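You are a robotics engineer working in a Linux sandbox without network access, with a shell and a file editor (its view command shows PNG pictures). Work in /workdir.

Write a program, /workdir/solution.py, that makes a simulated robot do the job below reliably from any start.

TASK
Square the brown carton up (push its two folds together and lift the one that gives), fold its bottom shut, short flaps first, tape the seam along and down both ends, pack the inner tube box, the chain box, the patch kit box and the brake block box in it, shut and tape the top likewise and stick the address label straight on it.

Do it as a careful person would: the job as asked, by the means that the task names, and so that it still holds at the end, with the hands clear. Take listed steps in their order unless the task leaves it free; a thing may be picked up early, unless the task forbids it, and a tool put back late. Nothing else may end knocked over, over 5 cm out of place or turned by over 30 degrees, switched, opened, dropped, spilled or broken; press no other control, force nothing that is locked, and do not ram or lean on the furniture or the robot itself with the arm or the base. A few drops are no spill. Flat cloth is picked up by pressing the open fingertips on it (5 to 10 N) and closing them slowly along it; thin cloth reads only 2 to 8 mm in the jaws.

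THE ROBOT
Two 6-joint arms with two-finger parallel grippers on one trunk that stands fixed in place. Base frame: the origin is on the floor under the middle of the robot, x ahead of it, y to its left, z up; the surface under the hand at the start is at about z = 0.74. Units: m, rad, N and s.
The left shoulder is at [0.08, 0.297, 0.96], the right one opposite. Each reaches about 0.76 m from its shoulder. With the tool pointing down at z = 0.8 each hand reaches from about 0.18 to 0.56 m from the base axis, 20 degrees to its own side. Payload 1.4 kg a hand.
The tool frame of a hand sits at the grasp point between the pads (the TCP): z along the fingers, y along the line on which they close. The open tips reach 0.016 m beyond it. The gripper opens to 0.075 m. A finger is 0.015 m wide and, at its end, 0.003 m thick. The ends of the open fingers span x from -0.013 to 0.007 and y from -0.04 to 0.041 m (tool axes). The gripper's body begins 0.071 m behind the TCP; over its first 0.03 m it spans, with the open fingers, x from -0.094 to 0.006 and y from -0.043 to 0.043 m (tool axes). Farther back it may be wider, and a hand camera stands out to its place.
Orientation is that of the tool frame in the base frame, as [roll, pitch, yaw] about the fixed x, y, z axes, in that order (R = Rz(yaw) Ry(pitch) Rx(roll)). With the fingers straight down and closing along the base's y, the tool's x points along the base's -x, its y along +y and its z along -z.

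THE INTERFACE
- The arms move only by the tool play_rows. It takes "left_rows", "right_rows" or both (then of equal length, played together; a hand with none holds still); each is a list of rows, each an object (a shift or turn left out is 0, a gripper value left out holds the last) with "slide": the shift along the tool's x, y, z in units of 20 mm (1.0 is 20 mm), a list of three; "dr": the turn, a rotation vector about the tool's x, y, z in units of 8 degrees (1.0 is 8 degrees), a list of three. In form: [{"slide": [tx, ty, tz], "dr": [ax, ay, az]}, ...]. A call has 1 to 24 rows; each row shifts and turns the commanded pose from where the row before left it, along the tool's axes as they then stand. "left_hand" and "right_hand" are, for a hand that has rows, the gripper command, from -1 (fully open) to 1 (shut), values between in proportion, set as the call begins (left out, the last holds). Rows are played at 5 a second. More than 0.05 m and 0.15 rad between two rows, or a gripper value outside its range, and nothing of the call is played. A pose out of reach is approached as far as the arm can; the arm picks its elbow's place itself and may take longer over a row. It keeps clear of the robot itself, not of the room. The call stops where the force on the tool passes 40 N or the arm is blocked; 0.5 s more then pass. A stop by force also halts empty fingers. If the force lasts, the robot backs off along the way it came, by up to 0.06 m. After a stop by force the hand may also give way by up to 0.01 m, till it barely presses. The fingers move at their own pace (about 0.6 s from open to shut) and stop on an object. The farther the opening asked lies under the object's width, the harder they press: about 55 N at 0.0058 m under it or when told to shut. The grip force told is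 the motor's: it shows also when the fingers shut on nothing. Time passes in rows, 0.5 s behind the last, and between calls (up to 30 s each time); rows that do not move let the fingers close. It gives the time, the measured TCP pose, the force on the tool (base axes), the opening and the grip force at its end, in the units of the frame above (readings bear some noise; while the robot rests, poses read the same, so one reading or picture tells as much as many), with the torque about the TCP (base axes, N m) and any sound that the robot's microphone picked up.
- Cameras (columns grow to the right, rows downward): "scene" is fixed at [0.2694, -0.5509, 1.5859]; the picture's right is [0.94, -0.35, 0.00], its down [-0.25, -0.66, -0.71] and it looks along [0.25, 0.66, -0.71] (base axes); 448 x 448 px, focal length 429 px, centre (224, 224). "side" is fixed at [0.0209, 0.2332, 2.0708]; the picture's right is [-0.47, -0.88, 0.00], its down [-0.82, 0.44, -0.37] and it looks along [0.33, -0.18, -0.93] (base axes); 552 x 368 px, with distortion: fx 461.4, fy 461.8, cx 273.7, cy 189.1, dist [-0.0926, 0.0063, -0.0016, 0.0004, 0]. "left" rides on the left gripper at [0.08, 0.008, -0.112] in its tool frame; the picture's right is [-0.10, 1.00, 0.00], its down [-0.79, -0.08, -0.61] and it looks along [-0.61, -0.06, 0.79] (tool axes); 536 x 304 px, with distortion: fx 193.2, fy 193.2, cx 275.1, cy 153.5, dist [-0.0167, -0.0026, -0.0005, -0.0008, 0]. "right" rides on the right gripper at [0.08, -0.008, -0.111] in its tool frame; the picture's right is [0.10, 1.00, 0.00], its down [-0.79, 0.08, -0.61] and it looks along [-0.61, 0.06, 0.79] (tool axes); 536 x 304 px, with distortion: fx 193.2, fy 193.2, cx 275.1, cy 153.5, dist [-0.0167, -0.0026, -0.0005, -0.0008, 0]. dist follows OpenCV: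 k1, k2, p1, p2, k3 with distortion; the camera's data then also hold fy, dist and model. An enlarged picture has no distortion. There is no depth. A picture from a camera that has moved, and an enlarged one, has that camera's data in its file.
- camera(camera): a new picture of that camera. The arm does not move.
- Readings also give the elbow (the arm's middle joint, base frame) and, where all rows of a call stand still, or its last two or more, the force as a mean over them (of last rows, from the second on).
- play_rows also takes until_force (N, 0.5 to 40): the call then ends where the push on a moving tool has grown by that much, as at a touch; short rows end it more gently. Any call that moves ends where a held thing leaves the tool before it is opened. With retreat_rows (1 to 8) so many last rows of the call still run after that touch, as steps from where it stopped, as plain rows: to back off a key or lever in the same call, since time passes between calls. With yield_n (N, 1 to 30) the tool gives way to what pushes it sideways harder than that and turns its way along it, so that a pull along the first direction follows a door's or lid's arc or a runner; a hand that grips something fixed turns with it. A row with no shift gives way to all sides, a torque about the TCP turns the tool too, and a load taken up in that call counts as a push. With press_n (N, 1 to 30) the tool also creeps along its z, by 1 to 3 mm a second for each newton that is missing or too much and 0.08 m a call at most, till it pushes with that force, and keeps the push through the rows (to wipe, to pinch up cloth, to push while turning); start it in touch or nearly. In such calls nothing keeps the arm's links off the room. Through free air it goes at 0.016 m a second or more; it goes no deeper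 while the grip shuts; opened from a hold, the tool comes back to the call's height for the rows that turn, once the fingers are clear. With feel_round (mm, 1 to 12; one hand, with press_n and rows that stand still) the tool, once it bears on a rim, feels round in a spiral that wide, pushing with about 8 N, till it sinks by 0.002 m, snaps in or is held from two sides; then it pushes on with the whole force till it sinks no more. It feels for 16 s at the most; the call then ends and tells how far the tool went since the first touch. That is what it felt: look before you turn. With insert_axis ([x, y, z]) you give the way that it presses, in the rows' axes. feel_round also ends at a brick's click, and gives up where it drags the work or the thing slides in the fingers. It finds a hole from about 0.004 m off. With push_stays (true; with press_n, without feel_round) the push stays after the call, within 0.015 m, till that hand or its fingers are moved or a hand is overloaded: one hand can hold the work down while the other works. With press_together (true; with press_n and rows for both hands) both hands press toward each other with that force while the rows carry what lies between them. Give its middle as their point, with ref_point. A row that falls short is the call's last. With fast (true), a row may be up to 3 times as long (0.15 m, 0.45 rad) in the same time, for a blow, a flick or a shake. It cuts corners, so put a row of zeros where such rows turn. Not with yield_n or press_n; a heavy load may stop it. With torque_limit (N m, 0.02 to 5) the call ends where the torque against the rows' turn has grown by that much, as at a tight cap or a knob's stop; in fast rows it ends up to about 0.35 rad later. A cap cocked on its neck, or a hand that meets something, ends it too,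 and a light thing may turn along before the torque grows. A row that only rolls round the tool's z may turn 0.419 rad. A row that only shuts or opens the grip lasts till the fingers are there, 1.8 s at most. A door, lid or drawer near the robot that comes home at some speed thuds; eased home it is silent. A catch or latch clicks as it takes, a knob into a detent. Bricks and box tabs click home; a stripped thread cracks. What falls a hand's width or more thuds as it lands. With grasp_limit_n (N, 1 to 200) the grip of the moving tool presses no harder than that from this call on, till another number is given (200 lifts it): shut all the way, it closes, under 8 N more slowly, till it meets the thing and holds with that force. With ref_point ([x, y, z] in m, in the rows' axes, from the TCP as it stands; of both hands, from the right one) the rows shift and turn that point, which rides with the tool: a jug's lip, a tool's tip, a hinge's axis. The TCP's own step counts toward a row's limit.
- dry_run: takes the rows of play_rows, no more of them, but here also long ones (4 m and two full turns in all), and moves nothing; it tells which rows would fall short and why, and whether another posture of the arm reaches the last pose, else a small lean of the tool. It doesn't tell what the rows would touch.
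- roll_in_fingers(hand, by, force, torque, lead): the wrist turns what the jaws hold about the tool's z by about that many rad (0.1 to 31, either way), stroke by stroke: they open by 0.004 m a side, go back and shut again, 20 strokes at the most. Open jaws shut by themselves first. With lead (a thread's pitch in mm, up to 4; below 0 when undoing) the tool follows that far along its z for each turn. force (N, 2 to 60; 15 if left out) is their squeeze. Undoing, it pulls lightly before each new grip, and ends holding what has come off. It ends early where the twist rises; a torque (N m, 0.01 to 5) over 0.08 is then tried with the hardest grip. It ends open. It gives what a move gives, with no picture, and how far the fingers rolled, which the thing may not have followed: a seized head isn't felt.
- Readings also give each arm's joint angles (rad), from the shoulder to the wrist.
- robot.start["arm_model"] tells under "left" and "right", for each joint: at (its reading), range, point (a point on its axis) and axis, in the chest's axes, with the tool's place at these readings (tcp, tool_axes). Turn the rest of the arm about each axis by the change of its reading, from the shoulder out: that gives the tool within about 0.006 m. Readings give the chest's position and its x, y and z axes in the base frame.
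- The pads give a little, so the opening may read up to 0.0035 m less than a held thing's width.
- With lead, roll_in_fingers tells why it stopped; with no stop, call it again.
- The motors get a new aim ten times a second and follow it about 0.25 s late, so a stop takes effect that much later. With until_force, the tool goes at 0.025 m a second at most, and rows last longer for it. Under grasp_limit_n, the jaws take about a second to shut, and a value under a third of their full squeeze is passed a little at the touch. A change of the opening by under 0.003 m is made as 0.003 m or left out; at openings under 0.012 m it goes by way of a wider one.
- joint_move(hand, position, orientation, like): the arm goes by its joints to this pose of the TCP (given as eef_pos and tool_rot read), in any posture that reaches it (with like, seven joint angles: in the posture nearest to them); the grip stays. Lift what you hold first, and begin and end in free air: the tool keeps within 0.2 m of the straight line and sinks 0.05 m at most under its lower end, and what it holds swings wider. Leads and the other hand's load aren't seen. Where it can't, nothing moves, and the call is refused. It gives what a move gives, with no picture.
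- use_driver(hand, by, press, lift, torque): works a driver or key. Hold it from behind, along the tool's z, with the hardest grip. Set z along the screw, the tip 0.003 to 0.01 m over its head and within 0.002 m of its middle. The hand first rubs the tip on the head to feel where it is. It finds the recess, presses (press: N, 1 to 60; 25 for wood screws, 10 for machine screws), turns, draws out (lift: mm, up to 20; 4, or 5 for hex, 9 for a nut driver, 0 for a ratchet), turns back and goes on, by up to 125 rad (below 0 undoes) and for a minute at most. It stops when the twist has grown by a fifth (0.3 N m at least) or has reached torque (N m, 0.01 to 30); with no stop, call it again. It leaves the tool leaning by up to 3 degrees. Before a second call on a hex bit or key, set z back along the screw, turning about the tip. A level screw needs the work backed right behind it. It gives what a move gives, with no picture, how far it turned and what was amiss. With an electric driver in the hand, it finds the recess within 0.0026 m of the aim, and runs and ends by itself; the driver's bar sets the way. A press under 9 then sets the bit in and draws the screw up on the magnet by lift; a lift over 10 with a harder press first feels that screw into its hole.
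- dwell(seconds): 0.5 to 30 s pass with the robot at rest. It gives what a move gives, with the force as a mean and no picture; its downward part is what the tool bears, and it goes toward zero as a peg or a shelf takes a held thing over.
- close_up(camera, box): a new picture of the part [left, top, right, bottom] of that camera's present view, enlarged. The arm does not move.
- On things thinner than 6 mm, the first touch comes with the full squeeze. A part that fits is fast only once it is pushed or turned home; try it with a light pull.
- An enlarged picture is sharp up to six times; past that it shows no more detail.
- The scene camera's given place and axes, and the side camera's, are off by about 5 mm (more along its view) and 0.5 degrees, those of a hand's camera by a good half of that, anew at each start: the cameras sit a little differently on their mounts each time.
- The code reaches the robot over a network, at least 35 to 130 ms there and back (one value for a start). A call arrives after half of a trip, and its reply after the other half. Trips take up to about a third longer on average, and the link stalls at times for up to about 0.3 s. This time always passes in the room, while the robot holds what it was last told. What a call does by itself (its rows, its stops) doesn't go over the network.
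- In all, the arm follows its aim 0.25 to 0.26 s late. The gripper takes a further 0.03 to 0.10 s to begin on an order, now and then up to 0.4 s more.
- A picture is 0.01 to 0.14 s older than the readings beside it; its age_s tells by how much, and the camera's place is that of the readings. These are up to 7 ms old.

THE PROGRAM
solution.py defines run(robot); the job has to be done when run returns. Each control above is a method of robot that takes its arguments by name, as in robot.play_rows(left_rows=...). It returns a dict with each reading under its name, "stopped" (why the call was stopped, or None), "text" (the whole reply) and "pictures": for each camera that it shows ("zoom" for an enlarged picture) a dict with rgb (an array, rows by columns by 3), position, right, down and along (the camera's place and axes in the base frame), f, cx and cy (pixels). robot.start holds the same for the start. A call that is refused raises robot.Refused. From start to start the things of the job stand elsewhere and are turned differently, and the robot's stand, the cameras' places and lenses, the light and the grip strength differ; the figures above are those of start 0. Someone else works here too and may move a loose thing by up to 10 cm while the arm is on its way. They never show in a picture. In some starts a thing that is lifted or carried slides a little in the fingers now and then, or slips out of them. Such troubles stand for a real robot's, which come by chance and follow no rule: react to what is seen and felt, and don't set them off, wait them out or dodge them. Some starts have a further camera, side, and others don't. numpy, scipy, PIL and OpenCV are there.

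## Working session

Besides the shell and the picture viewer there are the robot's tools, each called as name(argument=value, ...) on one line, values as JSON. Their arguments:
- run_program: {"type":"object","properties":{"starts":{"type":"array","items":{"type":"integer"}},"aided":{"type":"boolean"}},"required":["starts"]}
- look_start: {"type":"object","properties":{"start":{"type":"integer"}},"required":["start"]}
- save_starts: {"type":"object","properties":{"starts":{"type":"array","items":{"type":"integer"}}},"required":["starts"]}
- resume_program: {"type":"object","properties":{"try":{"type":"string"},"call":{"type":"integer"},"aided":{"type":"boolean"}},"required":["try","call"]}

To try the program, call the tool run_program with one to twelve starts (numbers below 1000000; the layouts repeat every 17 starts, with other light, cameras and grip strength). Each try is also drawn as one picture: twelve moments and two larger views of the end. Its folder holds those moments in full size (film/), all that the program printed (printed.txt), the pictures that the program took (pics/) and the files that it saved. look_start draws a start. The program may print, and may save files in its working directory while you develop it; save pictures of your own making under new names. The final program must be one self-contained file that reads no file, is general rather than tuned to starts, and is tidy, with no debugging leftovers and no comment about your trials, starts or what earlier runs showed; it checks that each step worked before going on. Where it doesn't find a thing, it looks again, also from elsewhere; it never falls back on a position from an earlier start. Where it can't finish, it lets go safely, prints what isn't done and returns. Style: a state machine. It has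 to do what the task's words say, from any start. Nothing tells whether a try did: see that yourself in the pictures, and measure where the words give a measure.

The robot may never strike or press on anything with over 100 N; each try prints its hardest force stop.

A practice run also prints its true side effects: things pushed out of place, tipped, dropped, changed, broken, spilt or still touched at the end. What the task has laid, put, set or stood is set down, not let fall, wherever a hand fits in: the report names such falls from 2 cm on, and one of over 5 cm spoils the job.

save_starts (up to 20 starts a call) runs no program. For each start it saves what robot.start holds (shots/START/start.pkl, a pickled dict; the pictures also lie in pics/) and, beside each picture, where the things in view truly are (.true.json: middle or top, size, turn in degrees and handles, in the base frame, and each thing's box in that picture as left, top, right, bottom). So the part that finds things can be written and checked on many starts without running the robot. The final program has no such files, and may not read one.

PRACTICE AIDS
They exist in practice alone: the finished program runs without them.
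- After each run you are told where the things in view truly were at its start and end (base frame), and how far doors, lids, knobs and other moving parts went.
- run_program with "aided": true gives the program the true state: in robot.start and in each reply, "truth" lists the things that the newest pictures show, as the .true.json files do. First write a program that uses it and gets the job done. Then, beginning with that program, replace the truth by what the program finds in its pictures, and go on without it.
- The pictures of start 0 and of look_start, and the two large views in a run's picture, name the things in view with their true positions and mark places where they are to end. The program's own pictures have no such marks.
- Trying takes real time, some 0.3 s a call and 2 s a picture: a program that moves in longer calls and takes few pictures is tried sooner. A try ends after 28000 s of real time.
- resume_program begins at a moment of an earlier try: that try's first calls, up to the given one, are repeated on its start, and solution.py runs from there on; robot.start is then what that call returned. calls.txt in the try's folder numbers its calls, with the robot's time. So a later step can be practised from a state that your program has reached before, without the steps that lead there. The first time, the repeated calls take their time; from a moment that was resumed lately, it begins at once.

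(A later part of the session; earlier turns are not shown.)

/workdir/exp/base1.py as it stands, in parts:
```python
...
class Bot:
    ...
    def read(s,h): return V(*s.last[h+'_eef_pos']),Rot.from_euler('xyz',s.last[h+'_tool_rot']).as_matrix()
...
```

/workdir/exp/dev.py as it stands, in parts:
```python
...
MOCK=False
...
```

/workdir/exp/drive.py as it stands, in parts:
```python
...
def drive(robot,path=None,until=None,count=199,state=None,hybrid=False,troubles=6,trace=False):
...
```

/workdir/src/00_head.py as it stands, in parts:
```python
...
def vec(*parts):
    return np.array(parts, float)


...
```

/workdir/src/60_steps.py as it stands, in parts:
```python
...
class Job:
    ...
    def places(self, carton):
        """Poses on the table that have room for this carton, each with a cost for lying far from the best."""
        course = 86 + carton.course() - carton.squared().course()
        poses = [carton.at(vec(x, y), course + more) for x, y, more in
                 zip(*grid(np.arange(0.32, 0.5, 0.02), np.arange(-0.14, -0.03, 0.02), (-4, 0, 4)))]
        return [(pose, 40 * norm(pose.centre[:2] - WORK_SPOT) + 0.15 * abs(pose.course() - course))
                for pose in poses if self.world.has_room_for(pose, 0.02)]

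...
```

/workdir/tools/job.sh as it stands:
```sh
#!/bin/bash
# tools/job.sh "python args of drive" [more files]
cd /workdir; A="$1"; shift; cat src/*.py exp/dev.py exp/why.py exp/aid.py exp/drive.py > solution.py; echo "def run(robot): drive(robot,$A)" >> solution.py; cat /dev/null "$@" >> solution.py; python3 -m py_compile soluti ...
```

```bash
cd /workdir; ls; wc -l src/*.py; cat exp/drive.py
```

```text
__pycache__
exp
pics
runs
shots
solution.py
src
src_094
start0
tools
view
    83 src/00_head.py
   169 src/10_arm.py
   213 src/20_things.py
   173 src/30_plan.py
   456 src/35_holds.py
   167 src/40_motion.py
   206 src/50_vision.py
   306 src/55_eyes.py
   703 src/60_steps.py
  2476 total
def save_job(J,state):
    if MOCK: return
    r=J.hands.robot; J.hands.robot=None; keep={k:v for k,v in J.__dict__.items() if k not in('rises','hands','left','right','world','eyes')}; keep['held']={a.name:h for a,h in J.held.items()}
    pickle.dump(plain(dict(n=r.n,truth=r.truth,state=state,H=J.hands,W=J.world,E=eyes_state(J.eyes),J=keep)),open('state%d.pkl'%r.n,'wb')); J.hands.robot=r
def make_job(robot,path=None):
    mock_eyes() if MOCK else watch_eyes()
    if not path: return Job(Spy(robot)),'survey'
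    d=load_state(path); J=Job.__new__(Job); J.__dict__.update({'rises':cycle(FOLD_RISES),'seam':None,'passes':Counter(),**d['J']}); J.hands,J.world=d['H'],d['W']; J.left,J.right=J.hands.arms; J.held={getattr(J,a):h for a,h in J.held.items()}
    J.hands.robot=r=Spy(robot,d['n']); r.truth={**d['truth'],**r.truth}; J.eyes=eyes_from(d['E'],J.hands,J.world); J.eyes.rg=np.random.default_rng(0)
    if d['state']=='tape' and not J.seam: J.seam=J.left.aim
    return J,d['state']
def drive(robot,path=None,until=None,count=199,state=None,hybrid=False,troubles=6,trace=False):
    global HYBRID; HYBRID=hybrid
    J,st=make_job(robot,path); state=getattr(J,state or st); visits=Counter(); left=[troubles]; roll=Job.roll; feel=Hands.feel_ahead
    if trace: trace_moves(J,trace)
    def _roll(s,places,*a):
        r=roll(s,places,*a)
        if MOCK: return r+vec(.012*(places[-1][3]==2.5),0,0)
        log('   roll #%d'%s.hands.robot.n,np.round(places[-1],3),(r*1e3).round()); return r
    def _feel(s,*a):
        if MOCK: return .016
        r=feel(s,*a); log('   felt %.1f'%(r*1e3)); return r
    Job.roll=_roll; Hands.feel_ahead=_feel; init=Trouble.__init__
    def _print(text):
        log('PRINT',text); MOCK or builtins.print(text[:150]); e=sys.exc_info()[1]
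        if not isinstance(e,Trouble): return
        log('TROUBLE',e,'#%d'%J.hands.robot.n,[f.name+':%d'%f.lineno for f in traceback.extract_tb(e.__traceback__)[1:]]); left[0]-=1
        if 'posture' in str(e): log(*[w[:200] for w in WHY[-2:]],sep='\n')
        elif not MOCK: log(*[astr(J.hands,a) for a in J.hands.arms],sep='\n')
    globals()['print']=_print
    while state and count and left[0]>=0:
        key=state,len(J.taped),len(J.unpacked); visits[key]+=1
        if visits[key]>TRIES: state=J.finish
        log('=== #%d %s t=%.0f cpu=%.0f'%(J.hands.robot.n,state.__name__,J.hands.reply['time_s'],time.process_time()),cstr(J.world.carton) if MOCK and J.world.things else ''); count-=1; WHY.clear()
        try: state=J.attempt(state)
        except Exception:
            log(traceback.format_exc()); raise
        save_job(J,state and state.__name__)
        if state and state.__name__==until: break
    log('=== end #%d'%J.hands.robot.n)
    return J

def trace_moves(J,name):
    move=Hands.move
    def _move(H,paths,step=.025,grip=None,rest=0,**o):
        if sys._getframe(1).f_code.co_name in('travel','settle','grip') or not paths: return move(H,paths,step,grip,rest,**o)
        paths={a:p if isinstance(p,list) else [p] for a,p in paths.items()}
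        for i in range(max(map(len,paths.values()))):
            move(H,{a:p[min(i,len(p)-1)] for a,p in paths.items()},step,grip,rest,**o); J.eyes.close_up(J.world.carton.centre,.25); c=true_thing(H.robot.now,'carton',J.world.carton)
            log(' >%d'%H.robot.n,cstr(c),'tilt %.1f'%(c.axes[2,0]/DEG),'' if c.upper_end() else flat_frame(c).centre[:2],*['\n        '+astr(H,a) for a in paths if a.aim.force.any()])
    Hands.move=_move
```

```bash
cd /workdir; cat src/60_steps.py
```

```text
# ---------------------------------------------------------------- the job

Held = namedtuple('Held', 'name hold home')
FOLD_RISES = (0, 0.0015, -0.001, 0.0025, -0.002)    # heights at which the right fold is tried, from its middle
WORK_SPOT = vec(0.395, -0.08)   # where both hands get best at the standing carton
TRIES = 9       # how often a state may come round without the job getting on


def grip_for(name):
    """How hard a thing is gripped, in N."""
    return 15 if name in SLOTS else 200


class Job:
    """The state machine. Each state is a method that does one step, checks it, and gives the next state."""

    def __init__(self, robot):
        self.hands = Hands(robot)
        self.left, self.right = self.hands.arms
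        self.world = World()
        self.eyes = Eyes(self.hands, self.world)
        self.held = {}              # by arm
        self.gun_home = None        # where the gun lay before it was taken
        self.intended = []          # the pose that the carton is being carried to
        self.rises = cycle(FOLD_RISES)
        self.seam = None            # the aim with which the left hand holds the long flaps down
        self.passes = Counter()     # how often each end has been gone over with the gun
        self.first = None           # the long flap that is to be folded first
        self.taped = set()
        self.unpacked = list(SLOTS)
        self.label_spot = None      # where on the lid the label was laid
        self.labelled = False

    def run(self):
        state, visits = self.survey, Counter()
        while state:
            key = state, len(self.taped), len(self.unpacked)
            visits[key] += 1
            state = self.attempt(state if visits[key] <= TRIES else self.finish)

    def attempt(self, state):
        try:
            return state()
        except Trouble as trouble:
            print(f'{state.__name__}: {trouble}')
            with_seam_held = state in (self.tape, self.retrieve_gun) and self.seam
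            return self.retrieve_gun if with_seam_held and isinstance(trouble, Slip) else self.take_stock

    def survey(self):
        self.eyes.survey()
        return self.lay_gun_ready

    def take_stock(self):
        """After trouble: let go, look at everything anew, and tell from that which step is due."""
        world, eyes = self.world, self.eyes
        if not eyes.surveyed:
            return self.survey
        self.seam = None
        self.let_go(self.hands.arms, keep='label')
        pictures = eyes.look_round(world.carton.centre, world.everything(), 2)
        eyes.seek('carton', [world.carton, *self.intended, sprung_back(world.carton)], pictures)
        self.intended = []
        for name in [name for name in ('gun', *SLOTS) if name in world.things]:
            eyes.seek(name, [world.things[name]], pictures)
        if TOP not in self.taped and not self.gun_is_ready():
            return self.lay_gun_ready
        return self.step_due()

    def step_due(self):
        carton, end = self.world.carton, self.end_in_work()
        if not carton.upper_end():
            return self.stand_up if carton.corner > 68 else self.square_up if carton.corner > 12 else self.open_up
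        if carton.upper_end() != end:
            return self.lay_on_side
        if self.held:
            within_reach = laying_plan(self.world, self.hands.arms, carton, self.held[self.left].hold)[1] < UNFIT
            return self.lay_label if within_reach else self.draw_carton
        if end not in self.taped and carton.is_shut():
            return self.check_tape
        loose = not self.taped and max(carton.flaps.values()) < 35
        if loose and abs(carton.corner - 90) > 10 or not self.workable(carton):
            return self.true_up if loose else self.stand_up
        if end == TOP and self.unpacked:
            return self.pack
        if end not in self.taped:
            return self.fold_long_flaps if min(carton.flaps[side, end] for side in SHORT_SIDES) > 78 else self.fold_short_flaps
        return self.return_gun if self.gun_home else self.press_label if self.label_spot else self.take_label

    def finish(self):
        try:
            self.let_go(self.hands.arms)
        except Trouble as trouble:
            print(f'letting go: {trouble}')
        undone = [f'shutting and taping the {name}' for end, name in ((BOTTOM, 'bottom'), (TOP, 'top')) if end not in self.taped]
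        undone += [f'packing the {name}' for name in self.unpacked]
        undone += ['putting the tape gun back'] * bool(self.gun_home) + ['sticking the label on'] * (not self.labelled)
        print('Not done: ' + ', '.join(undone) if undone else 'Done.')

    # ---- what the states share

    def end_in_work(self):
        return TOP if BOTTOM in self.taped else BOTTOM

    def workable(self, carton):
        boxes = self.unpacked if carton.upper_end() == TOP else []
        return can_work(self.world, self.hands.arms, carton, boxes, TOP in self.taped)

    def approach(self, name, plan, opening):
        """Bring hands to the first of their planned aims; give the rest, fitted to a last look at the thing."""
        thing = self.world.things[name]
        for _ in range(4):
            paths = plan(thing)
            for arm, path in paths.items():
                self.hands.travel(arm, path[0], self.world.everything(), opening)
            self.hands.settle(*paths)
            before, thing = thing, self.eyes.find(name)
            if apart(before, thing) < 0.012:
                return [[carried(aim, before, thing) for aim in path] for path in paths.values()]
        raise Trouble(f'the {name} does not stay where it was seen')

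    def stand_back(self, *arms):
        """Take hands up and out of the way; one that the other bars goes after it."""
        for arm in arms[:-1]:
            with suppress(Trouble):
                self.hands.travel(arm, arm.raised(), self.world.everything())
        for arm in arms[::-1]:
            self.hands.travel(arm, arm.raised(), self.world.everything())

    def note_held(self, arm, name, hold, home):
        self.held[arm] = Held(name, hold, home)
        arm.load(hold, *load_of(name, home))

    def note_gripped(self, arm, name, at):
        thing = self.world.things.pop(name)
        self.note_held(arm, name, carried(arm.measured(at), thing, ORIGIN), thing)

    def check_hold(self, arm):
        """The hold that a hand now has on its thing, which may have slid in the fingers."""
        name, hold, home = self.held[arm]
        arm.unload()
        self.note_held(arm, name, self.eyes.find_held(arm, name, hold, home), home)
        return self.held[arm].hold

    def release(self, arm, way, play):
        """Take the held thing along a way, open the jaws by some play, and come back the same way."""
        hands = self.hands
        hands.move({arm: way[:-1]}, step=0.015)
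        hands.settle(arm)
        arm.unload()
        hands.move({arm: shifted(way[-1], ZERO, -UP)}, step=0.005)
        hands.grip(arm, min(OPEN, hands.width(arm) + play))
        del self.held[arm]
        hands.move({arm: way[-2::-1]}, step=0.015)

    def put_down(self, arm, goal, height=0.07):
        """Lay the held thing on the table, coming down from this height."""
        name, hold, _ = self.held[arm]
        self.hands.travel(arm, shifted(placed(hold, goal), height * UP), self.world.everything())
        aim = placed(self.check_hold(arm), goal)
        self.release(arm, [shifted(aim, above * UP) for above in (height, 0.012, 0)], 0.024)
        self.hands.move({arm: shifted(aim, 0.08 * UP)})
        self.world.things[name] = goal
        return self.eyes.find(name)

    def let_go(self, arms, keep=None):
        """Draw hands off whatever they touch, lay down what they hold, and raise them."""
        hands, world = self.hands, self.world
        for arm, (name, hold, home) in list(self.held.items()):
            if name != 'label' and hands.grip(arm, 0, grip_for(name)) < 0.012:
                fallen = pose_held(arm, hold, home)
                world.things[name] = home._replace(centre=vec(*fallen.centre[:2], home.centre[2]),
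                                                   axes=turn(UP, bearing(fallen.axes[:, 0])))
                arm.unload()
                del self.held[arm]
        for arm in arms:
            if arm not in self.held and arm.opening < hands.width(arm) - 0.001:
                hands.grip(arm, min(OPEN, hands.width(arm) + 0.018))
        for arm in arms:
            with suppress(Trouble):
                hands.draw_back(arm, world.carton.centre if world.things else WORKSPACE, world.everything())
        self.stand_back(*[arm for arm in arms if arm not in self.held])
        for arm, (name, hold, home) in list(self.held.items()):
            if name != 'label':
                self.put_down(arm, free_place(world, arm, name, hold, home))
            elif name != keep:
                hands.travel(arm, label_aim(home, hold, *LABEL_DOWN[0]), world.everything())
                self.release(arm, [label_aim(home, hold, *place) for place in LABEL_DOWN], 0.008)
            self.stand_back(arm)

    # ---- the gun

    def take_gun(self, holds, costs):
        """Grip the gun by the best of some holds, given what each costs in the work that follows."""
        def plan(gun):
            aim = placed(best_of(zip(holds, costs + gun_costs(self.world, self.right, gun, holds)), 'take the gun'), gun)
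            return {self.right: [shifted(aim, 0.07 * UP), aim]}

        way, = self.approach('gun', plan, GUN_JAWS)
        self.hands.move({self.right: way}, step=0.015)
        self.hands.settle(self.right)
        if not 0.017 < self.hands.grip(self.right, 0) < 0.027:
            raise Trouble('the jaws missed the handle of the gun')
        self.gun_home = self.gun_home or self.world.things['gun']
        self.note_gripped(self.right, 'gun', ZERO)

    def move_gun(self, goal):
        """Lift the gun a little and lay it down nearby; tell how far from its goal it comes to lie."""
        self.take_gun(GUN_HOLDS, np.arange(len(GUN_HOLDS)) / 4 + gun_costs(self.world, self.right, goal, GUN_HOLDS))
        self.hands.move({self.right: shifted(self.right.aim, 0.03 * UP)}, step=0.012)
        return apart(self.put_down(self.right, goal, 0.03), goal)

    def gun_is_ready(self):
        gun = self.world.things['gun']
        return (self.gun_home and (gun.centre + gun.axes @ ROLL)[1] < -0.42
                and np.median(gun_costs(self.world, self.right, gun, TAPING_HOLDS)) < 10)

    def lay_gun_ready(self):
        if self.move_gun(gun_aside(self.world, self.right, self.world.things['gun'])) > 0.04:
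            raise Trouble('the gun does not lie where it was laid')
        return self.step_due()

    def retrieve_gun(self):
        """Get the gun ready to be gripped anew, while the left hand goes on holding the seam."""
        self.hands.move({self.left: self.seam}, step=0.008)
        self.let_go([self.right])
        gun = self.world.things['gun']
        gun = self.eyes.seek('gun', [gun], self.eyes.look_round(gun.centre, self.world.everything(), 2))
        if not self.gun_is_ready():
            self.move_gun(gun_aside(self.world, self.right, gun))
        return self.tape

    def return_gun(self):
        if self.move_gun(self.gun_home) > 0.03:
            raise Trouble('the gun is not back in its place')
        self.gun_home = None
        return self.take_label

    # ---- squaring up

    def slide_flat(self):
        """Slide the flat carton, if need be, to where both hands can get at its folds; tell if it fell short."""
        world, carton = self.world, self.world.carton
        options = []
        for ahead, left, part in zip(*grid(np.arange(-0.12, 0.13, 0.03), np.arange(-0.15, 0.07, 0.03), (0, 0.5, 1))):
            pose = carton.changed(carton.centre + vec(ahead, left, 0),
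                                  turn(UP, part * (90 - bearing(carton.along()))) @ carton.axes)
            if world.has_room_for(pose) and world.has_room_for(opened(pose, 135)):
                cost = sum(fold_spot(world, arm, pose)[1] for arm in self.hands.arms)
                cost += 400 * (pose.centre[0] - WORK_SPOT[0]) ** 2
                options.append((pose, cost + 10 * apart(pose, carton) + 2 * (apart(pose, carton) > 0.003)))
        goal = best_of(options or [(carton, 0)], 'reach the folds')
        if apart(goal, carton) <= 0.003:
            return False

        def plan(flat):
            return {arm: best_of([drag_plan(arm, flat.centre + 0.13 * arm.side * flat.along() + 0.005 * UP, flat, goal,
                                            world.clutter(), 5)], 'slide the carton') for arm in self.hands.arms}

        self.hands.move(dict(zip(self.hands.arms, self.approach('carton', plan, 0))), step=0.012)
        return apart(self.eyes.find('carton', goal), goal) > 0.005

    def squeeze_folds(self):
        """Feel for the two folds, push them together and lift the right one; tell whether the carton opened."""
        hands, world, left, right = self.hands, self.world, self.left, self.right
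        spots, backs, heights = {}, dict.fromkeys(hands.arms, 0.012), dict.fromkeys(hands.arms, 0)

        def plan(flat):
            spots.update({arm: best_of([fold_spot(world, arm, flat)], 'reach the folds') for arm in hands.arms})
            return {arm: [fold_aim(arm, flat, spots[arm], 2, 0, backs[arm], 0.03)] for arm in hands.arms}

        def on_fold(arm, corner, squeeze, back=0.0, above=0.0):
            aim = fold_aim(arm, carton, spots[arm], corner, squeeze, backs[arm] + back, heights[arm] + above)
            return aim._replace(force=aim.force - 3 * UP * (arm is left and not above))

        def on_folds(*moments):
            return {arm: [on_fold(arm, *moment) for moment in moments] for arm in hands.arms}

        self.approach('carton', plan, 0)
        carton = world.carton
        heights = hands.feel_table({arm: on_fold(arm, 0, 0) for arm in hands.arms})
        heights[right] += next(self.rises)
        hands.move({left: on_fold(left, 2, 0), right: on_fold(right, 2, 0, -0.008, 0.001)}, step=0.005)
        hands.settle(right, within=0.001)
        backs[right] -= 0.008 + hands.feel_ahead(right, carton.along(), 0.04)
        hands.move({right: on_fold(right, 2, 0, 0.002)})
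        hands.settle(right, within=0.0007, tries=4)
        hands.move(on_folds((2, 0, -0.001), (2, 3), (2, 19)), step=0.006)
        hands.move(on_folds((14, 19)), step=0.004)
        pushed = carton.changed(carton.centre + backs[left] * carton.along())
        if self.eyes.find('carton', opened(pushed, 14), tilted(opened(pushed, 2), 5), opened(pushed, 2)).corner < 7:
            hands.move(on_folds((2, 19), (2, 0, 0.01, 0.012), (2, 0, 0.012, 0.03)), step=0.008)
            self.eyes.find('carton', opened(pushed, 2))
            return False
        hands.move(on_folds(*[(angle, max(3, 190 / angle)) for angle in np.linspace(14, 90, 9)]), step=0.008)
        hands.move(on_folds(*[(angle, 1) for angle in range(80, 20, -10)], (27, 0, 0.03, 0.004)), step=0.012)
< truncated lines 296-422 >
...on, 2 - side, 0.052, spanning)], 'fold a flap')}

        left_way, right_way = self.approach('carton', plan, 0)
        hands.move({left: left_way, right: right_way}, step=0.008)
        hands.move({left: left_way[-3:3:-1]})
        carton = self.eyes.find('carton', world.carton.squared().bent([side], 60).bent([2 - side], 102))
        span = best_of([span_plan(world, left, carton, self.first)], 'hold the short flaps')
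        hands.travel(left, span[0], world.everything(), OPEN)
        hands.settle(left)
        hands.move({left: span}, step=0.008)
        hands.move({right: shifted(right.aim, 0.03 * UP - 0.07 * right.aim.axes[:, 2])})
        carton = self.eyes.find('carton', carton.bent(SHORT_SIDES, 95))
        if min(carton.flaps[k, end] for k in SHORT_SIDES) < 80:
            raise Trouble('a short flap sprang up')
        return self.fold_long_flaps

    def pinch(self, arm, plan):
        """Take a long flap between the jaws; give the aims that bend it and draw off it."""
        others = self.hands.spheres_of_other(arm)
        way, = self.approach('carton', lambda carton: {arm: best_of([plan(carton, others)], 'bend a flap')}, 0.034)
        self.hands.move({arm: way[:2]}, step=0.012)
        if self.hands.grip(arm, 0) < 0.0012:
            raise Trouble('the jaws missed a flap')
        return way[2:]

    def fold_long_flaps(self):
        """Bend the long flaps in; the right jaws bend the first over the held short ones, and keep hold of it."""
        hands, world, left, right = self.hands, self.world, self.left, self.right
        first, second, end = self.first, 4 - self.first, world.carton.upper_end()
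        way = self.pinch(right, lambda carton, others: bend_plan(
            world, right, carton, first, [*np.linspace(carton.flaps[first, end], 55, 5), FIRST_BEND], others, 0))
        hands.move({right: way[:-2]}, step=0.008)
        if left.aim.force.any():
            hands.move({left: shifted(left.aim, 0.1 * UP + 0.01 * world.carton.wall(second).axes[:, 0])})
        hands.move({right: way[-1]}, step=0.008)
        self.eyes.find('carton', world.carton.bent([first], FIRST_BEND).bent(SHORT_SIDES, 88))
        way = self.pinch(left, lambda carton, others: second_bend_plan(world, left, carton, second, others))
        hands.move({left: way[:-1]}, step=0.008)
        hands.grip(left, 0.025)
        hands.move({left: way[-1]})
        self.eyes.find('carton', world.carton.bent([second], 30))
        return self.hold_seam

    def hold_seam(self):
        """Press both long flaps down with the left jaws, which take the first one over from the right."""
        hands, world, left, right = self.hands, self.world, self.left, self.right
        carton = world.carton
        taping = swept(with_gun(right, TAPING_HOLDS[3]), [roller_aim(TAPING_HOLDS[3], carton.lid(), *TAPE_OVER[-1])])
        way, openings = best_of([seam_plan(world, left, carton, hands.spheres_of_other(left), taping)], 'hold the seam')
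        hands.travel(left, way[0], world.everything(), openings[0])
        hands.settle(left)
        for i, (aim, opening) in enumerate(zip(way[1:], openings[1:])):
            if i == 4 and not carton.is_shut():
                hands.grip(right, 0.022)
                edge = LENGTH / 2 + (right.aim.point - carton.centre) @ carton.along()
                hands.move({right: shifted(right.aim, -(edge + 0.055) * carton.along())}, step=0.01)
            hands.move({left: aim}, step=0.008, grip={left: opening})
        if not self.eyes.find('carton', carton.bent(SHORT_SIDES, 90).bent(LONG_SIDES, 88)).is_shut():
            raise Trouble('the long flaps did not go down')
        self.seam = left.aim
        return self.tape

    def rolling(self, *places):
        """The aims that put the gun's roller at places on the carton."""
        return [roller_aim(self.held[self.right].hold, self.world.carton.lid(), *place) for place in places]

    def roll(self, places, shift=ZERO):
        """Take the roller through places, shifted in the lid's frame; give where in that frame it has come to."""
        lid, right = self.world.carton.lid(), self.right
        self.hands.move({right: [shifted(aim, lid.axes @ shift, aim.force) for aim in self.rolling(*places)]}, step=0.007)
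        return (right.measured(right.aim.at).point - lid.centre) @ lid.axes

    def taping_slope(self):
        return best_of([taping_plan(self.world, *self.hands.arms, self.world.carton.lid(), [self.held[self.right].hold])],
                       'tape the seam')[1]

    def tape(self):
        """Take the gun, and roll the tape up the right end wall and along half of the seam."""
        hands, world, left, right = self.hands, self.world, self.left, self.right
        self.take_gun(TAPING_HOLDS, [taping_plan(world, left, right, world.carton.lid(), [hold])[1] for hold in TAPING_HOLDS])
        gripped = self.held[right].hold
        hands.move({right: shifted(right.aim, 0.08 * UP)}, step=0.015)
        self.approach('carton', lambda carton: {right: self.rolling(TAPE_BEFORE)}, None)
        if norm(rotation_vector(gripped.axes.T @ self.check_hold(right).axes)) > 6 * DEG:
            raise Slip('the gun has turned in the fingers')
        self.taping_slope()
        hands.move({right: self.rolling(TAPE_BEFORE)})
        hands.settle(right)
        wall = self.roll(TAPE_UP)[0]
        if abs(wall + WALL_RUN) > 0.015:
            raise Trouble('the roller did not meet the end wall')
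        if not any(self.roll([place])[0] > wall + 0.016 for place in TAPE_CLIMB) or self.roll(TAPE_OVER)[0] < -0.04:
            raise Trouble('the roller did not get over the edge')
        return self.tape_far_end

    def tape_far_end(self):
        """Roll on along the seam and down the left end wall, where the left hand braces the carton, and tear the tape off."""
        hands, world, left, right = self.hands, self.world, self.left, self.right
        carton, slope, self.seam = world.carton, self.taping_slope(), None
        hands.move({left: [shifted(left.aim, ZERO), shifted(left.aim, 0.03 * UP + 0.05 * carton.along())]}, step=0.012)
        self.stand_back(left)
        seen = self.eyes.find('carton', carton, sprung_back(carton))
        if apart(seen, carton) > 0.02 or not seen.is_shut():
            raise Trouble('the carton did not stay shut and in its place')
        felt = np.clip(self.roll(tape_along(slope))[2] - ROLLER_RADIUS + 0.003, -0.008, 0.008) * UP
        (over, brace), = self.approach('carton', lambda carton: {left: best_of([brace_plan(
            world, left, carton.lid(), swept(right, self.rolling(*tape_round(slope), *tape_down(slope))))], 'brace the carton')}, 0)
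        hands.move({left: [shifted(brace, ZERO), brace]}, step=0.006)
        self.roll(tape_round(slope)[:-1], felt)
        if not any(self.roll(tape_round(slope)[-1:], felt + more * AHEAD)[2] < felt[2] + 0.002 for more in (0, 0.006, 0.012, 0.018)):
            raise Trouble('the roller did not get over the edge')
        if self.roll(tape_down(slope), felt)[2] > felt[2] - 0.03:
            raise Trouble('the roller did not get down the end wall')
        self.passes[carton.upper_end()] += 1
        hands.move({left: [shifted(brace, ZERO), over]}, step=0.01)
        self.stand_back(left)
        hands.move({right: self.rolling(*TAPE_OFF)}, step=0.015)
        self.put_down(right, self.held[right].home)
        return self.check_tape

    def check_tape(self):
        """See that the flaps stay down by themselves, and that the tape runs down both end walls; else go over it again."""
        self.stand_back(*self.hands.arms)
        carton = self.eyes.find('carton', self.world.carton, sprung_back(self.world.carton))
        if not carton.is_shut():
            raise Trouble('the tape does not hold the flaps')
        if not self.eyes.tape_shows() and self.passes[carton.upper_end()] < 3:
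            return self.hold_seam if self.workable(carton) else self.stand_up
        self.taped.add(carton.upper_end())
        self.world.things['carton'] = carton.bent(range(4), 90).changed(corner=90)
        return self.return_gun if TOP in self.taped else self.lay_on_side

    # ---- packing

    def take_box(self, name):
        """Grip a box and lift it; give the arm, and the place on the table that the box goes to, if any."""
        hands, world, half = self.hands, self.world, self.world.things[name].half
        arm = place = None

        def plan(box):
            nonlocal arm, place
            arm, hold, place = best_of([pack_plan(world, hands.arms, name)], f'pack the {name}')
            self.stand_back(hands.other(arm))
            return {arm: [shifted(placed(hold, box), 0.05 * UP), placed(hold, box)]}

        way, = self.approach(name, plan, jaws_for(world.things[name]))
        hands.move({arm: way}, step=0.012)
        hands.settle(arm)
        if abs(hands.grip(arm, 0, grip_for(name)) - 2 * half[1]) > 0.006:
            raise Trouble(f'the jaws missed the {name}')
        self.note_gripped(arm, name, TIP)
        hands.move({arm: shifted(arm.aim, 0.05 * UP)}, step=0.015)
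        return arm, place

    def fetch_box(self):
        """Draw the next box out from where the jaws cannot get at it."""
        name, goal = self.unpacked[0], None

        def plan(box):
            nonlocal goal
            way, goal = best_of([fetch_plan(self.world, self.left, name)], f'fetch the {name}')
            return {self.left: way}

        self.stand_back(self.right)
        way, = self.approach(name, plan, 0)
        self.hands.move({self.left: way}, step=0.008)
        if apart(self.world.things[name], self.eyes.find(name, goal)) < 0.015:
            raise Trouble(f'the {name} did not come along')
        return self.pack

    def pack(self):
        """Lay the next box in the carton, or else where the hand that packs it can get at it."""
        world, name = self.world, self.unpacked[0]
        if pack_plan(world, self.hands.arms, name)[1] >= UNFIT:
            return self.fetch_box
        arm, place = self.take_box(name)
        if place:
            self.put_down(arm, place)
            return self.pack

        def slot():
            way_round = turn(UP, 180 * (self.held[arm].hold.axes[0, 0] * arm.side < 0))
            return moved(SLOTS[name]._replace(axes=way_round), ORIGIN, world.carton.floor())

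        def plan(carton):
            hold = self.held[arm].hold
            way = way_in(arm, placed(hold, slot()), carton.floor())
            return {arm: best_of([(way, slot_costs(world, arm, carton, name, stack([hold]), 0.006)[0])], f'pack the {name}')}

        self.approach('carton', plan, None)
        self.check_hold(arm)
        goal = slot()
        self.release(arm, plan(world.carton)[arm], 0.011)
        world.things[name] = goal
        self.eyes.find('carton')
        self.eyes.find(name)
        del world.things[name]
        self.unpacked.remove(name)
        self.stand_back(arm)
        return self.pack if self.unpacked else self.fold_short_flaps

    # ---- the label

    def take_label(self):
        """Pinch the end of the label that stands out of the feeder, and draw the label off."""
        hands, world, left, hold = self.hands, self.world, self.left, None

        def plan(label):
            nonlocal hold
            hold, way = best_of([peeling_plan(world, hands.arms, world.carton)], 'take the label')
            return {left: way}

        self.stand_back(self.right)
        if not self.workable(self.eyes.find('carton')):
            return self.stand_up
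        way, = self.approach('label', plan, 0.025)
        hands.move({left: way[:2]}, step=0.008)
        hands.settle(left)
        hands.grip(left, 0)
        self.note_held(left, 'label', hold, world.things.pop('label'))
        hands.move({left: way[2]}, step=0.006)
        home = self.held[left].home
        if self.eyes.sight('label', [home], self.eyes.glance(home.centre, 0.12), ZERO).trusted():
            world.things['label'] = self.held.pop(left).home
            left.unload()
            raise Trouble('the label stayed in the feeder')
        return self.lay_label

    def draw_carton(self):
        """With the label in the left hand, draw the carton by its lid to where the label can be laid."""
        hands, world, hold = self.hands, self.world, self.held[self.left].hold
        poses = [world.carton.at(vec(x, y), world.carton.course()) for x, y in
                 zip(*grid(np.arange(0.28, 0.52, 0.03), np.arange(-0.24, 0.1, 0.04)))]
        goal = best_of([(pose, laying_plan(world, hands.arms, pose, hold)[1] + UNFIT * (not world.has_room_for(pose)))
                        for pose in poses], 'lay the label')
        way, = self.approach('carton', lambda carton: {self.right: best_of(
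            [drag_plan(self.right, carton.lid().centre, carton, goal, world.clutter(), 10)], 'draw the carton')}, 0)
        hands.move({self.right: way}, step=0.008)
        self.eyes.find('carton', goal)
        self.stand_back(self.right)
        return self.lay_label

    def lay_label(self):
        """Lay the label on the lid, hanging end first, and let go of it while the other hand holds that end down."""
        hands, world, left, right = self.hands, self.world, self.left, self.right
        way, = self.approach('carton', lambda carton: {left: best_of(
            [laying_plan(world, hands.arms, carton, self.held[left].hold)], 'lay the label')}, None)
        hands.move({left: way[:1]})
        hands.settle(left)
        hands.move({left: way[1:5]}, step=0.005)
        left.unload()
        dab = best_of([dab_plan(world, right, label_place(world.carton), 0.035, hands.spheres_of_other(right))], 'press the label')
        hands.travel(right, dab[0], world.everything(), 0)
        hands.settle(right)
        hands.move({right: dab[1:3]}, step=0.006)
        hands.move({left: way[5]}, grip={left: 0.008}, rest=2)
        del self.held[left]
        self.label_spot = moved(label_place(world.carton), world.carton.lid(), ORIGIN)
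        hands.move({left: way[6]}, step=0.006)
        hands.move({left: way[7]})
        hands.move({right: dab[3:]}, step=0.01)
        return self.press_label

    def press_label(self):
        """Press the label on from end to end, and see that it lies straight."""
        hands, world, right = self.hands, self.world, self.right

        def label():
            return moved(self.label_spot, ORIGIN, world.carton.lid())

        self.stand_back(self.left)
        for along in (0.038, 0, -0.038):
            way, = self.approach('carton', lambda carton: {right: best_of([dab_plan(world, right, label(), along)], 'press the label')}, 0)
            hands.move({right: way}, step=0.008)
        seen = self.eyes.find('label', label())
        del world.things['label']
        self.labelled = abs(wrap(bearing(seen.axes[:, 0]) - world.carton.course(), 180)) < 8
        return self.finish


def run(robot):
    Job(robot).run()
```

```bash
cd /workdir; sed -n 294,424p src/60_steps.py
```

```text
        hands.move(on_folds(*[(angle, max(3, 190 / angle)) for angle in np.linspace(14, 90, 9)]), step=0.008)
        hands.move(on_folds(*[(angle, 1) for angle in range(80, 20, -10)], (27, 0, 0.03, 0.004)), step=0.012)
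        return self.eyes.find('carton', opened(pushed, 27)).corner > 12

    def open_up(self):
        """Open the flat carton at its folds, which have to be met to a millimetre or two."""
        for _ in range(3):
            if not self.slide_flat():
                break
        if not any(self.squeeze_folds() for _ in range(2)):
            raise Trouble('neither fold gives')
        return self.square_up

    def square_up(self):
        """Take the opened carton well past square, for it springs back by some fifty degrees."""
        hands, world, left, right = self.hands, self.world, self.left, self.right

        def plan(carton):
            stop, spot = (best_of([fold_spot(world, arm, carton)], 'reach the folds') for arm in hands.arms)
            raising = [(angle, 0, 0, 0.003) for angle in np.linspace(carton.corner, 85, 7)] + [(95, 4), (106, 5)]
            return {left: [fold_aim(left, carton, stop, 108, *moment) for moment in
                           [(0, 0.02, 0.03), (0, 0.002, 0.004)] + [(2, 0, 0.004)] * 7 + [(0, 0, 0.004), (0, 0.09, 0.07), (0, 0.15, 0.17)]],
                    right: [astride_aim(right, carton, spot, *moment) for moment in
                            [(carton.corner, 0, 0.02, 0.03)] + raising + [(116, 5), (126, 5), (137, 5), (126, 2), (114, 2), (102, 1),
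                                                                          (90, 0, 0.003, 0.002), (84, 0, 0.02, 0.03)]]}

        stopping, pushing = self.approach('carton', plan, 0)
        hands.grip(right, ASTRIDE)
        self.intended = [opened(world.carton, 84)]
        hands.move({left: stopping[:10], right: pushing[:10]}, step=0.008)
        hands.move({left: stopping[10:]}, step=0.015)
        hands.move({right: pushing[10:13]}, step=0.008)
        hands.move({right: pushing[13:]}, step=0.006)
        if self.eyes.find('carton', *self.intended, opened(world.carton, 50)).corner < 68:
            raise Trouble('the carton does not stay square')
        return self.stand_up

    # ---- turning the carton

    def carry(self, goal, tip=0):
        """Squeeze the carton between the fingertips, tip it about its long axis, and set it down at a goal."""
        hands, world = self.hands, self.world

        def plan(carton):
            return {arm: best_of([squeeze_plan(world, arm, tipping(carton, goal, tip))], 'turn the carton')
                    for arm in hands.arms}

        paths = dict(zip(hands.arms, self.approach('carton', plan, 0)))
        self.intended = [tipping(world.carton, goal, tip)[-1].resting()]
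        hands.move({arm: path[:3] for arm, path in paths.items()}, step=0.005)
        hands.move({arm: path[3:-3] for arm, path in paths.items()}, step=0.01)
        hands.move({arm: path[-3:] for arm, path in paths.items()}, step=0.006)
        return self.eyes.find('carton', *self.intended, world.carton.toward(goal, 1))

    def places(self, carton):
        """Poses on the table that have room for this carton, each with a cost for lying far from the best."""
        course = 86 + carton.course() - carton.squared().course()
        poses = [carton.at(vec(x, y), course + more) for x, y, more in
                 zip(*grid(np.arange(0.32, 0.5, 0.02), np.arange(-0.14, -0.03, 0.02), (-4, 0, 4)))]
        return [(pose, 40 * norm(pose.centre[:2] - WORK_SPOT) + 0.15 * abs(pose.course() - course))
                for pose in poses if self.world.has_room_for(pose, 0.02)]

    def carrying_cost(self, carton, goal, tip):
        return sum(squeeze_plan(self.world, arm, tipping(carton, goal, tip))[1] for arm in self.hands.arms)

    def tip_due(self, carton):
        """By how much the carton has to be tipped to stand with the end up that is to be shut next."""
        return 0 if carton.upper_end() else 90 * np.sign(np.cross(self.end_in_work() * carton.axes[:, 2], UP) @ carton.along())

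    def lay_on_side(self):
        """Tip the standing carton onto a wall, where it can then be stood on its other end."""
        carton = self.world.carton

        def rate(option):
            pose, tip = option
            return option, self.carrying_cost(carton, pose, tip) + self.carrying_cost(pose, pose.tipped(tip), tip)

        options = [((pose, tip), cost) for tip in (90, -90) for pose, cost in self.places(carton.tipped(tip))]
        if self.carry(*best_of([search(options, rate, 6)], 'turn the carton')).upper_end():
            raise Trouble('the carton did not lie down')
        return self.stand_up

    def stand_up(self):
        """Stand the carton with the right end up, at a place where the next work can be done on it."""
        carton, tip = self.world.carton, self.tip_due(self.world.carton)

        def rate(pose):
            return pose, 0 if self.carrying_cost(carton, pose, tip) < UNFIT and self.workable(pose) else UNFIT

        goal = best_of([search(self.places(carton.tipped(tip)), rate, 0)], 'work on the carton')
        if self.carry(goal, tip).upper_end() != self.end_in_work():
            raise Trouble('the carton does not stand as it should')
        return self.step_due()

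    def true_up(self):
        """Take the standing tube by its short flaps, and draw it square and to a place where it can be shut."""
        hands, world = self.hands, self.world
        square = world.carton.squared()

        def rate(pose):
            return pose, 0 if truing_plan(world, hands.arms, world.carton, pose)[1] < UNFIT and self.workable(pose) else UNFIT

        goal = best_of([search(self.places(square), rate, 0)], 'work on the carton')
        paths = dict(zip(hands.arms, self.approach('carton', lambda carton: best_of(
            [truing_plan(world, hands.arms, carton, goal)], 'square the carton'), 0.034)))
        hands.move({arm: path[:2] for arm, path in paths.items()}, step=0.012)
        if min(hands.grip(arm, 0) for arm in paths) < 0.0012:
            raise Trouble('the jaws missed a flap')
        self.intended = [goal]
        hands.move({arm: path[2:-1] for arm, path in paths.items()}, step=0.008)
        hands.move({}, grip=dict.fromkeys(paths, 0.025), rest=3)
        hands.move({arm: path[-1] for arm, path in paths.items()})
        self.eyes.find('carton', goal)
        return self.step_due()

    # ---- shutting an end

    def fold_short_flaps(self):
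        """Fold both short flaps in at once, then let the left jaws hold both down."""
        hands, world, left, right = self.hands, self.world, self.left, self.right
        side, end = world.carton.left_side(), world.carton.upper_end()

        def plan(carton):
            if not self.workable(carton):
                raise Trouble('the carton cannot be shut where it stands')
            self.first = min(LONG_SIDES, key=lambda first: shutting_cost(world, left, right, carton, first))
            spanning = swept(left, span_plan(world, left, carton.squared(), self.first)[0][-1:], OPEN)
            return {left: best_of([short_flap_plan(world, left, carton, side, 0.062)], 'fold a flap'),
                    right: best_of([short_flap_plan(world, right, carton, 2 - side, 0.052, spanning)], 'fold a flap')}

        left_way, right_way = self.approach('carton', plan, 0)
```

```bash
cd /workdir; grep -n "TAPE_\|def tape_\|WALL_RUN\|def roller_aim" src/35_holds.py; sed -n '/^WALL_RUN/,/^def brace_plan/p' src/35_holds.py | head -90; cat tools/mockall.sh
```

```text
239:def roller_aim(hold, lid, along, height, slope, ahead=0.0, up=0.0):
246:WALL_RUN, WALL_DEPTH = LENGTH / 2 + BOARD + ROLLER_RADIUS, 0.045
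247:TAPE_BEFORE = (-WALL_RUN - 0.02, -WALL_DEPTH, 79, 0, 0)
248:TAPE_UP = [(-WALL_RUN, -WALL_DEPTH, 79, 0, 0), (-WALL_RUN, -WALL_DEPTH, 79, 4, 0), (-WALL_RUN, -0.02, 79, 4, 0)]
249:TAPE_CLIMB = [(-WALL_RUN + 0.8 * rise, rise - 0.003, 79, 2.5, 0) for rise in np.arange(0, 0.035, 0.006)]
250:TAPE_OVER = [(-0.108, ROLLER_RADIUS, 79, 1.5, -4), (-0.015, ROLLER_RADIUS, 92, 1, -4.5)]
251:TAPE_OFF = [(WALL_RUN + 0.012, -0.04, 42, 0, 0), (WALL_RUN + 0.045, -0.02, 56, 0, 0), (WALL_RUN + 0.05, 0.045, 60, 0, 0)]
254:def tape_along(slope):
258:def tape_round(slope):
259:    return [(0.108, ROLLER_RADIUS, slope, 0.5, -4), (0.122, 0.0085, slope, 0, -1), (WALL_RUN, -0.005, slope, 0, 0)]
262:def tape_down(slope):
263:    return [(WALL_RUN, -0.009, slope, -4, 0), (WALL_RUN, 0.002 - WALL_DEPTH, slope + 6, -4, -0.5),
264:            (WALL_RUN, 0.002 - WALL_DEPTH, slope + 6, 0, 0)]
279:        start = way_cost(loaded, [roller_aim(hold, lid, *place) for place in [TAPE_BEFORE] + TAPE_UP + TAPE_CLIMB[:4] + TAPE_OVER], blocks)
281:            way = [roller_aim(hold, lid, *place) for place in tape_along(slope) + tape_round(slope) + tape_down(slope) + TAPE_OFF]
WALL_RUN, WALL_DEPTH = LENGTH / 2 + BOARD + ROLLER_RADIUS, 0.045
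TAPE_BEFORE = (-WALL_RUN - 0.02, -WALL_DEPTH, 79, 0, 0)
TAPE_UP = [(-WALL_RUN, -WALL_DEPTH, 79, 0, 0), (-WALL_RUN, -WALL_DEPTH, 79, 4, 0), (-WALL_RUN, -0.02, 79, 4, 0)]
TAPE_CLIMB = [(-WALL_RUN + 0.8 * rise, rise - 0.003, 79, 2.5, 0) for rise in np.arange(0, 0.035, 0.006)]
TAPE_OVER = [(-0.108, ROLLER_RADIUS, 79, 1.5, -4), (-0.015, ROLLER_RADIUS, 92, 1, -4.5)]
TAPE_OFF = [(WALL_RUN + 0.012, -0.04, 42, 0, 0), (WALL_RUN + 0.045, -0.02, 56, 0, 0), (WALL_RUN + 0.05, 0.045, 60, 0, 0)]


def tape_along(slope):
    return [(0.03, ROLLER_RADIUS, 70, 1, -4.5), (0.06, ROLLER_RADIUS, 45, 1, -4.5), (0.085, ROLLER_RADIUS, slope, 0.5, -4)]


def tape_round(slope):
    return [(0.108, ROLLER_RADIUS, slope, 0.5, -4), (0.122, 0.0085, slope, 0, -1), (WALL_RUN, -0.005, slope, 0, 0)]


def tape_down(slope):
    return [(WALL_RUN, -0.009, slope, -4, 0), (WALL_RUN, 0.002 - WALL_DEPTH, slope + 6, -4, -0.5),
            (WALL_RUN, 0.002 - WALL_DEPTH, slope + 6, 0, 0)]


def with_gun(arm, hold):
    loaded = copy(arm)
    loaded.load(hold, GUN_SPHERES, GUN_WEIGHT, ROLL)
    loaded.opening = 0.02
    return loaded


def taping_plan(world, left, right, lid, holds):
    """A hold on the gun and its slope at the far wall, low enough for the left arm to reach over it."""
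    options, blocks = [], world.around()
    for hold in holds:
        loaded = with_gun(right, hold)
        start = way_cost(loaded, [roller_aim(hold, lid, *place) for place in [TAPE_BEFORE] + TAPE_UP + TAPE_CLIMB[:4] + TAPE_OVER], blocks)
        for slope in range(0, 36, 5) if start < UNFIT else (20,):
            way = [roller_aim(hold, lid, *place) for place in tape_along(slope) + tape_round(slope) + tape_down(slope) + TAPE_OFF]
            options.append(((hold, slope, swept(loaded, way[3:9])), start + way_cost(loaded, way, blocks) + 0.02 * slope))
    return search(options, lambda option: (option[:2], brace_plan(world, left, lid, option[2])[1]), 2.5)


TAPING_HOLDS = [gun_hold(lean, True) for lean in range(-12, 13, 3)]
GUN_HOLDS = [gun_hold(lean, False) for lean in (0, 10, 20, 30, 40)] + TAPING_HOLDS
GUN_JAWS = 0.055


def grasp_costs(arm, holds, thing, blocks, opening):
    """The cost of each hold on a thing that lies on the table, with the way down to it."""
    return np.max([posture_costs(arm, Stage(shifted(placed(holds, thing), above * UP), blocks), opening)[1]
                   for above in (0, 0.07)], 0)


def gun_costs(world, arm, gun, holds):
    return grasp_costs(arm, stack(holds), gun, world.all_but('gun'), GUN_JAWS)


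def gun_aside(world, arm, gun):
    """A place for the gun well to the right and across the arm, where it can be gripped the other way round."""
    here, options = gun_costs(world, arm, gun, GUN_HOLDS), []
    for distance, direction, across in zip(*grid(np.arange(0.33, 0.5, 0.03), range(-70, -10, 5), (70, 82, 94))):
        axes = turn(UP, direction + across)
        centre = arm.base + distance * heading(direction) - axes @ HANDLE
        place = gun._replace(centre=vec(*centre[:2], gun.centre[2]), axes=axes)
        centres, radii = place.centre + GUN_SPHERES[:, :3] @ axes.T, GUN_SPHERES[:, 3]
        if centres[:, 0].min() > world.table_edge + 0.02 and clearance(centres, radii, world.all_but('gun')) > 0.025:
            cost = np.min(here + gun_costs(world, arm, place, GUN_HOLDS)) + gun_costs(world, arm, place, TAPING_HOLDS).mean()
            options.append((place, cost + 60 * max(centres[:, 1].max() + 0.54, 0) + 3 * apart(place, gun)))
    return best_of(options or [(gun, 0)], 'lay the gun ready')


def box_holds(half):
    """Holds on a box, in its own frame, with the camera on either side."""
    lean, along, about = grid(np.arange(-40, 41, 4), np.linspace(-1, 1, 5) * (half[0] / 3 + 0.002), (0, 180))
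    return Aim(np.outer(along, AHEAD) + (half[2] - 0.017) * UP, turn(UP, about) @ turn(LEFT, lean) @ DOWN, TIP)


def jaws_for(box):
    return min(OPEN, 2 * box.half[1] + 0.024)


def hold_costs(arm, box, blocks):
    """The cost of each hold on a box that lies on the table."""
    holds = box_holds(box.half)
    return 40 * np.abs(holds.point[:, 0]) + grasp_costs(arm, holds, box, blocks, jaws_for(box))


def way_in(arm, laid, floor):
    """Aims that bring a held box from over the standing flaps down to where it is laid."""
    def at_height(height):
        return shifted(laid, (TABLE + height - laid.point[..., 2:]) * UP)

#!/bin/bash
cd /workdir; export OMP_NUM_THREADS=1; mkdir -p /tmp/m; echo "${@:-$(seq 0 16)}" | tr ' ' '\n' | xargs -P2 -I{} sh -c 'LAY={} python3 tools/mock.py $(({}%17)) > /tmp/m/{}.txt 2>&1'
for n in ${@:-$(seq 0 16)}; do echo "$n: $(grep -c '^===' /tmp/m/$n.txt) $(grep -E 'TROUBLE|Done|Error' /tmp/m/$n.txt | cut -c1-130 | head -3) $(tail -1 /tmp/m/$n.txt | cut -d, -f2)"; done
```

```bash
cd /workdir; python3 - <<'EOF'
s=open('exp/drive.py').read()
s=s.replace("if MOCK: return r+vec(.012*(places[-1][3]==2.5),0,0)","if MOCK: return vec(places[-1][0]+.012*(places[-1][3]==2.5),0,places[-1][1])")
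open('exp/drive.py','w').write(s)
EOF
tools/job.sh "None,troubles=0"; time tools/mockall.sh 14 0
```

```text
14: 32 PRINT Done.  cpu 77.2
0: 34 PRINT Done.  cpu 87.9
real	1m28.568s
user	2m37.680s
sys	0m6.434s
```

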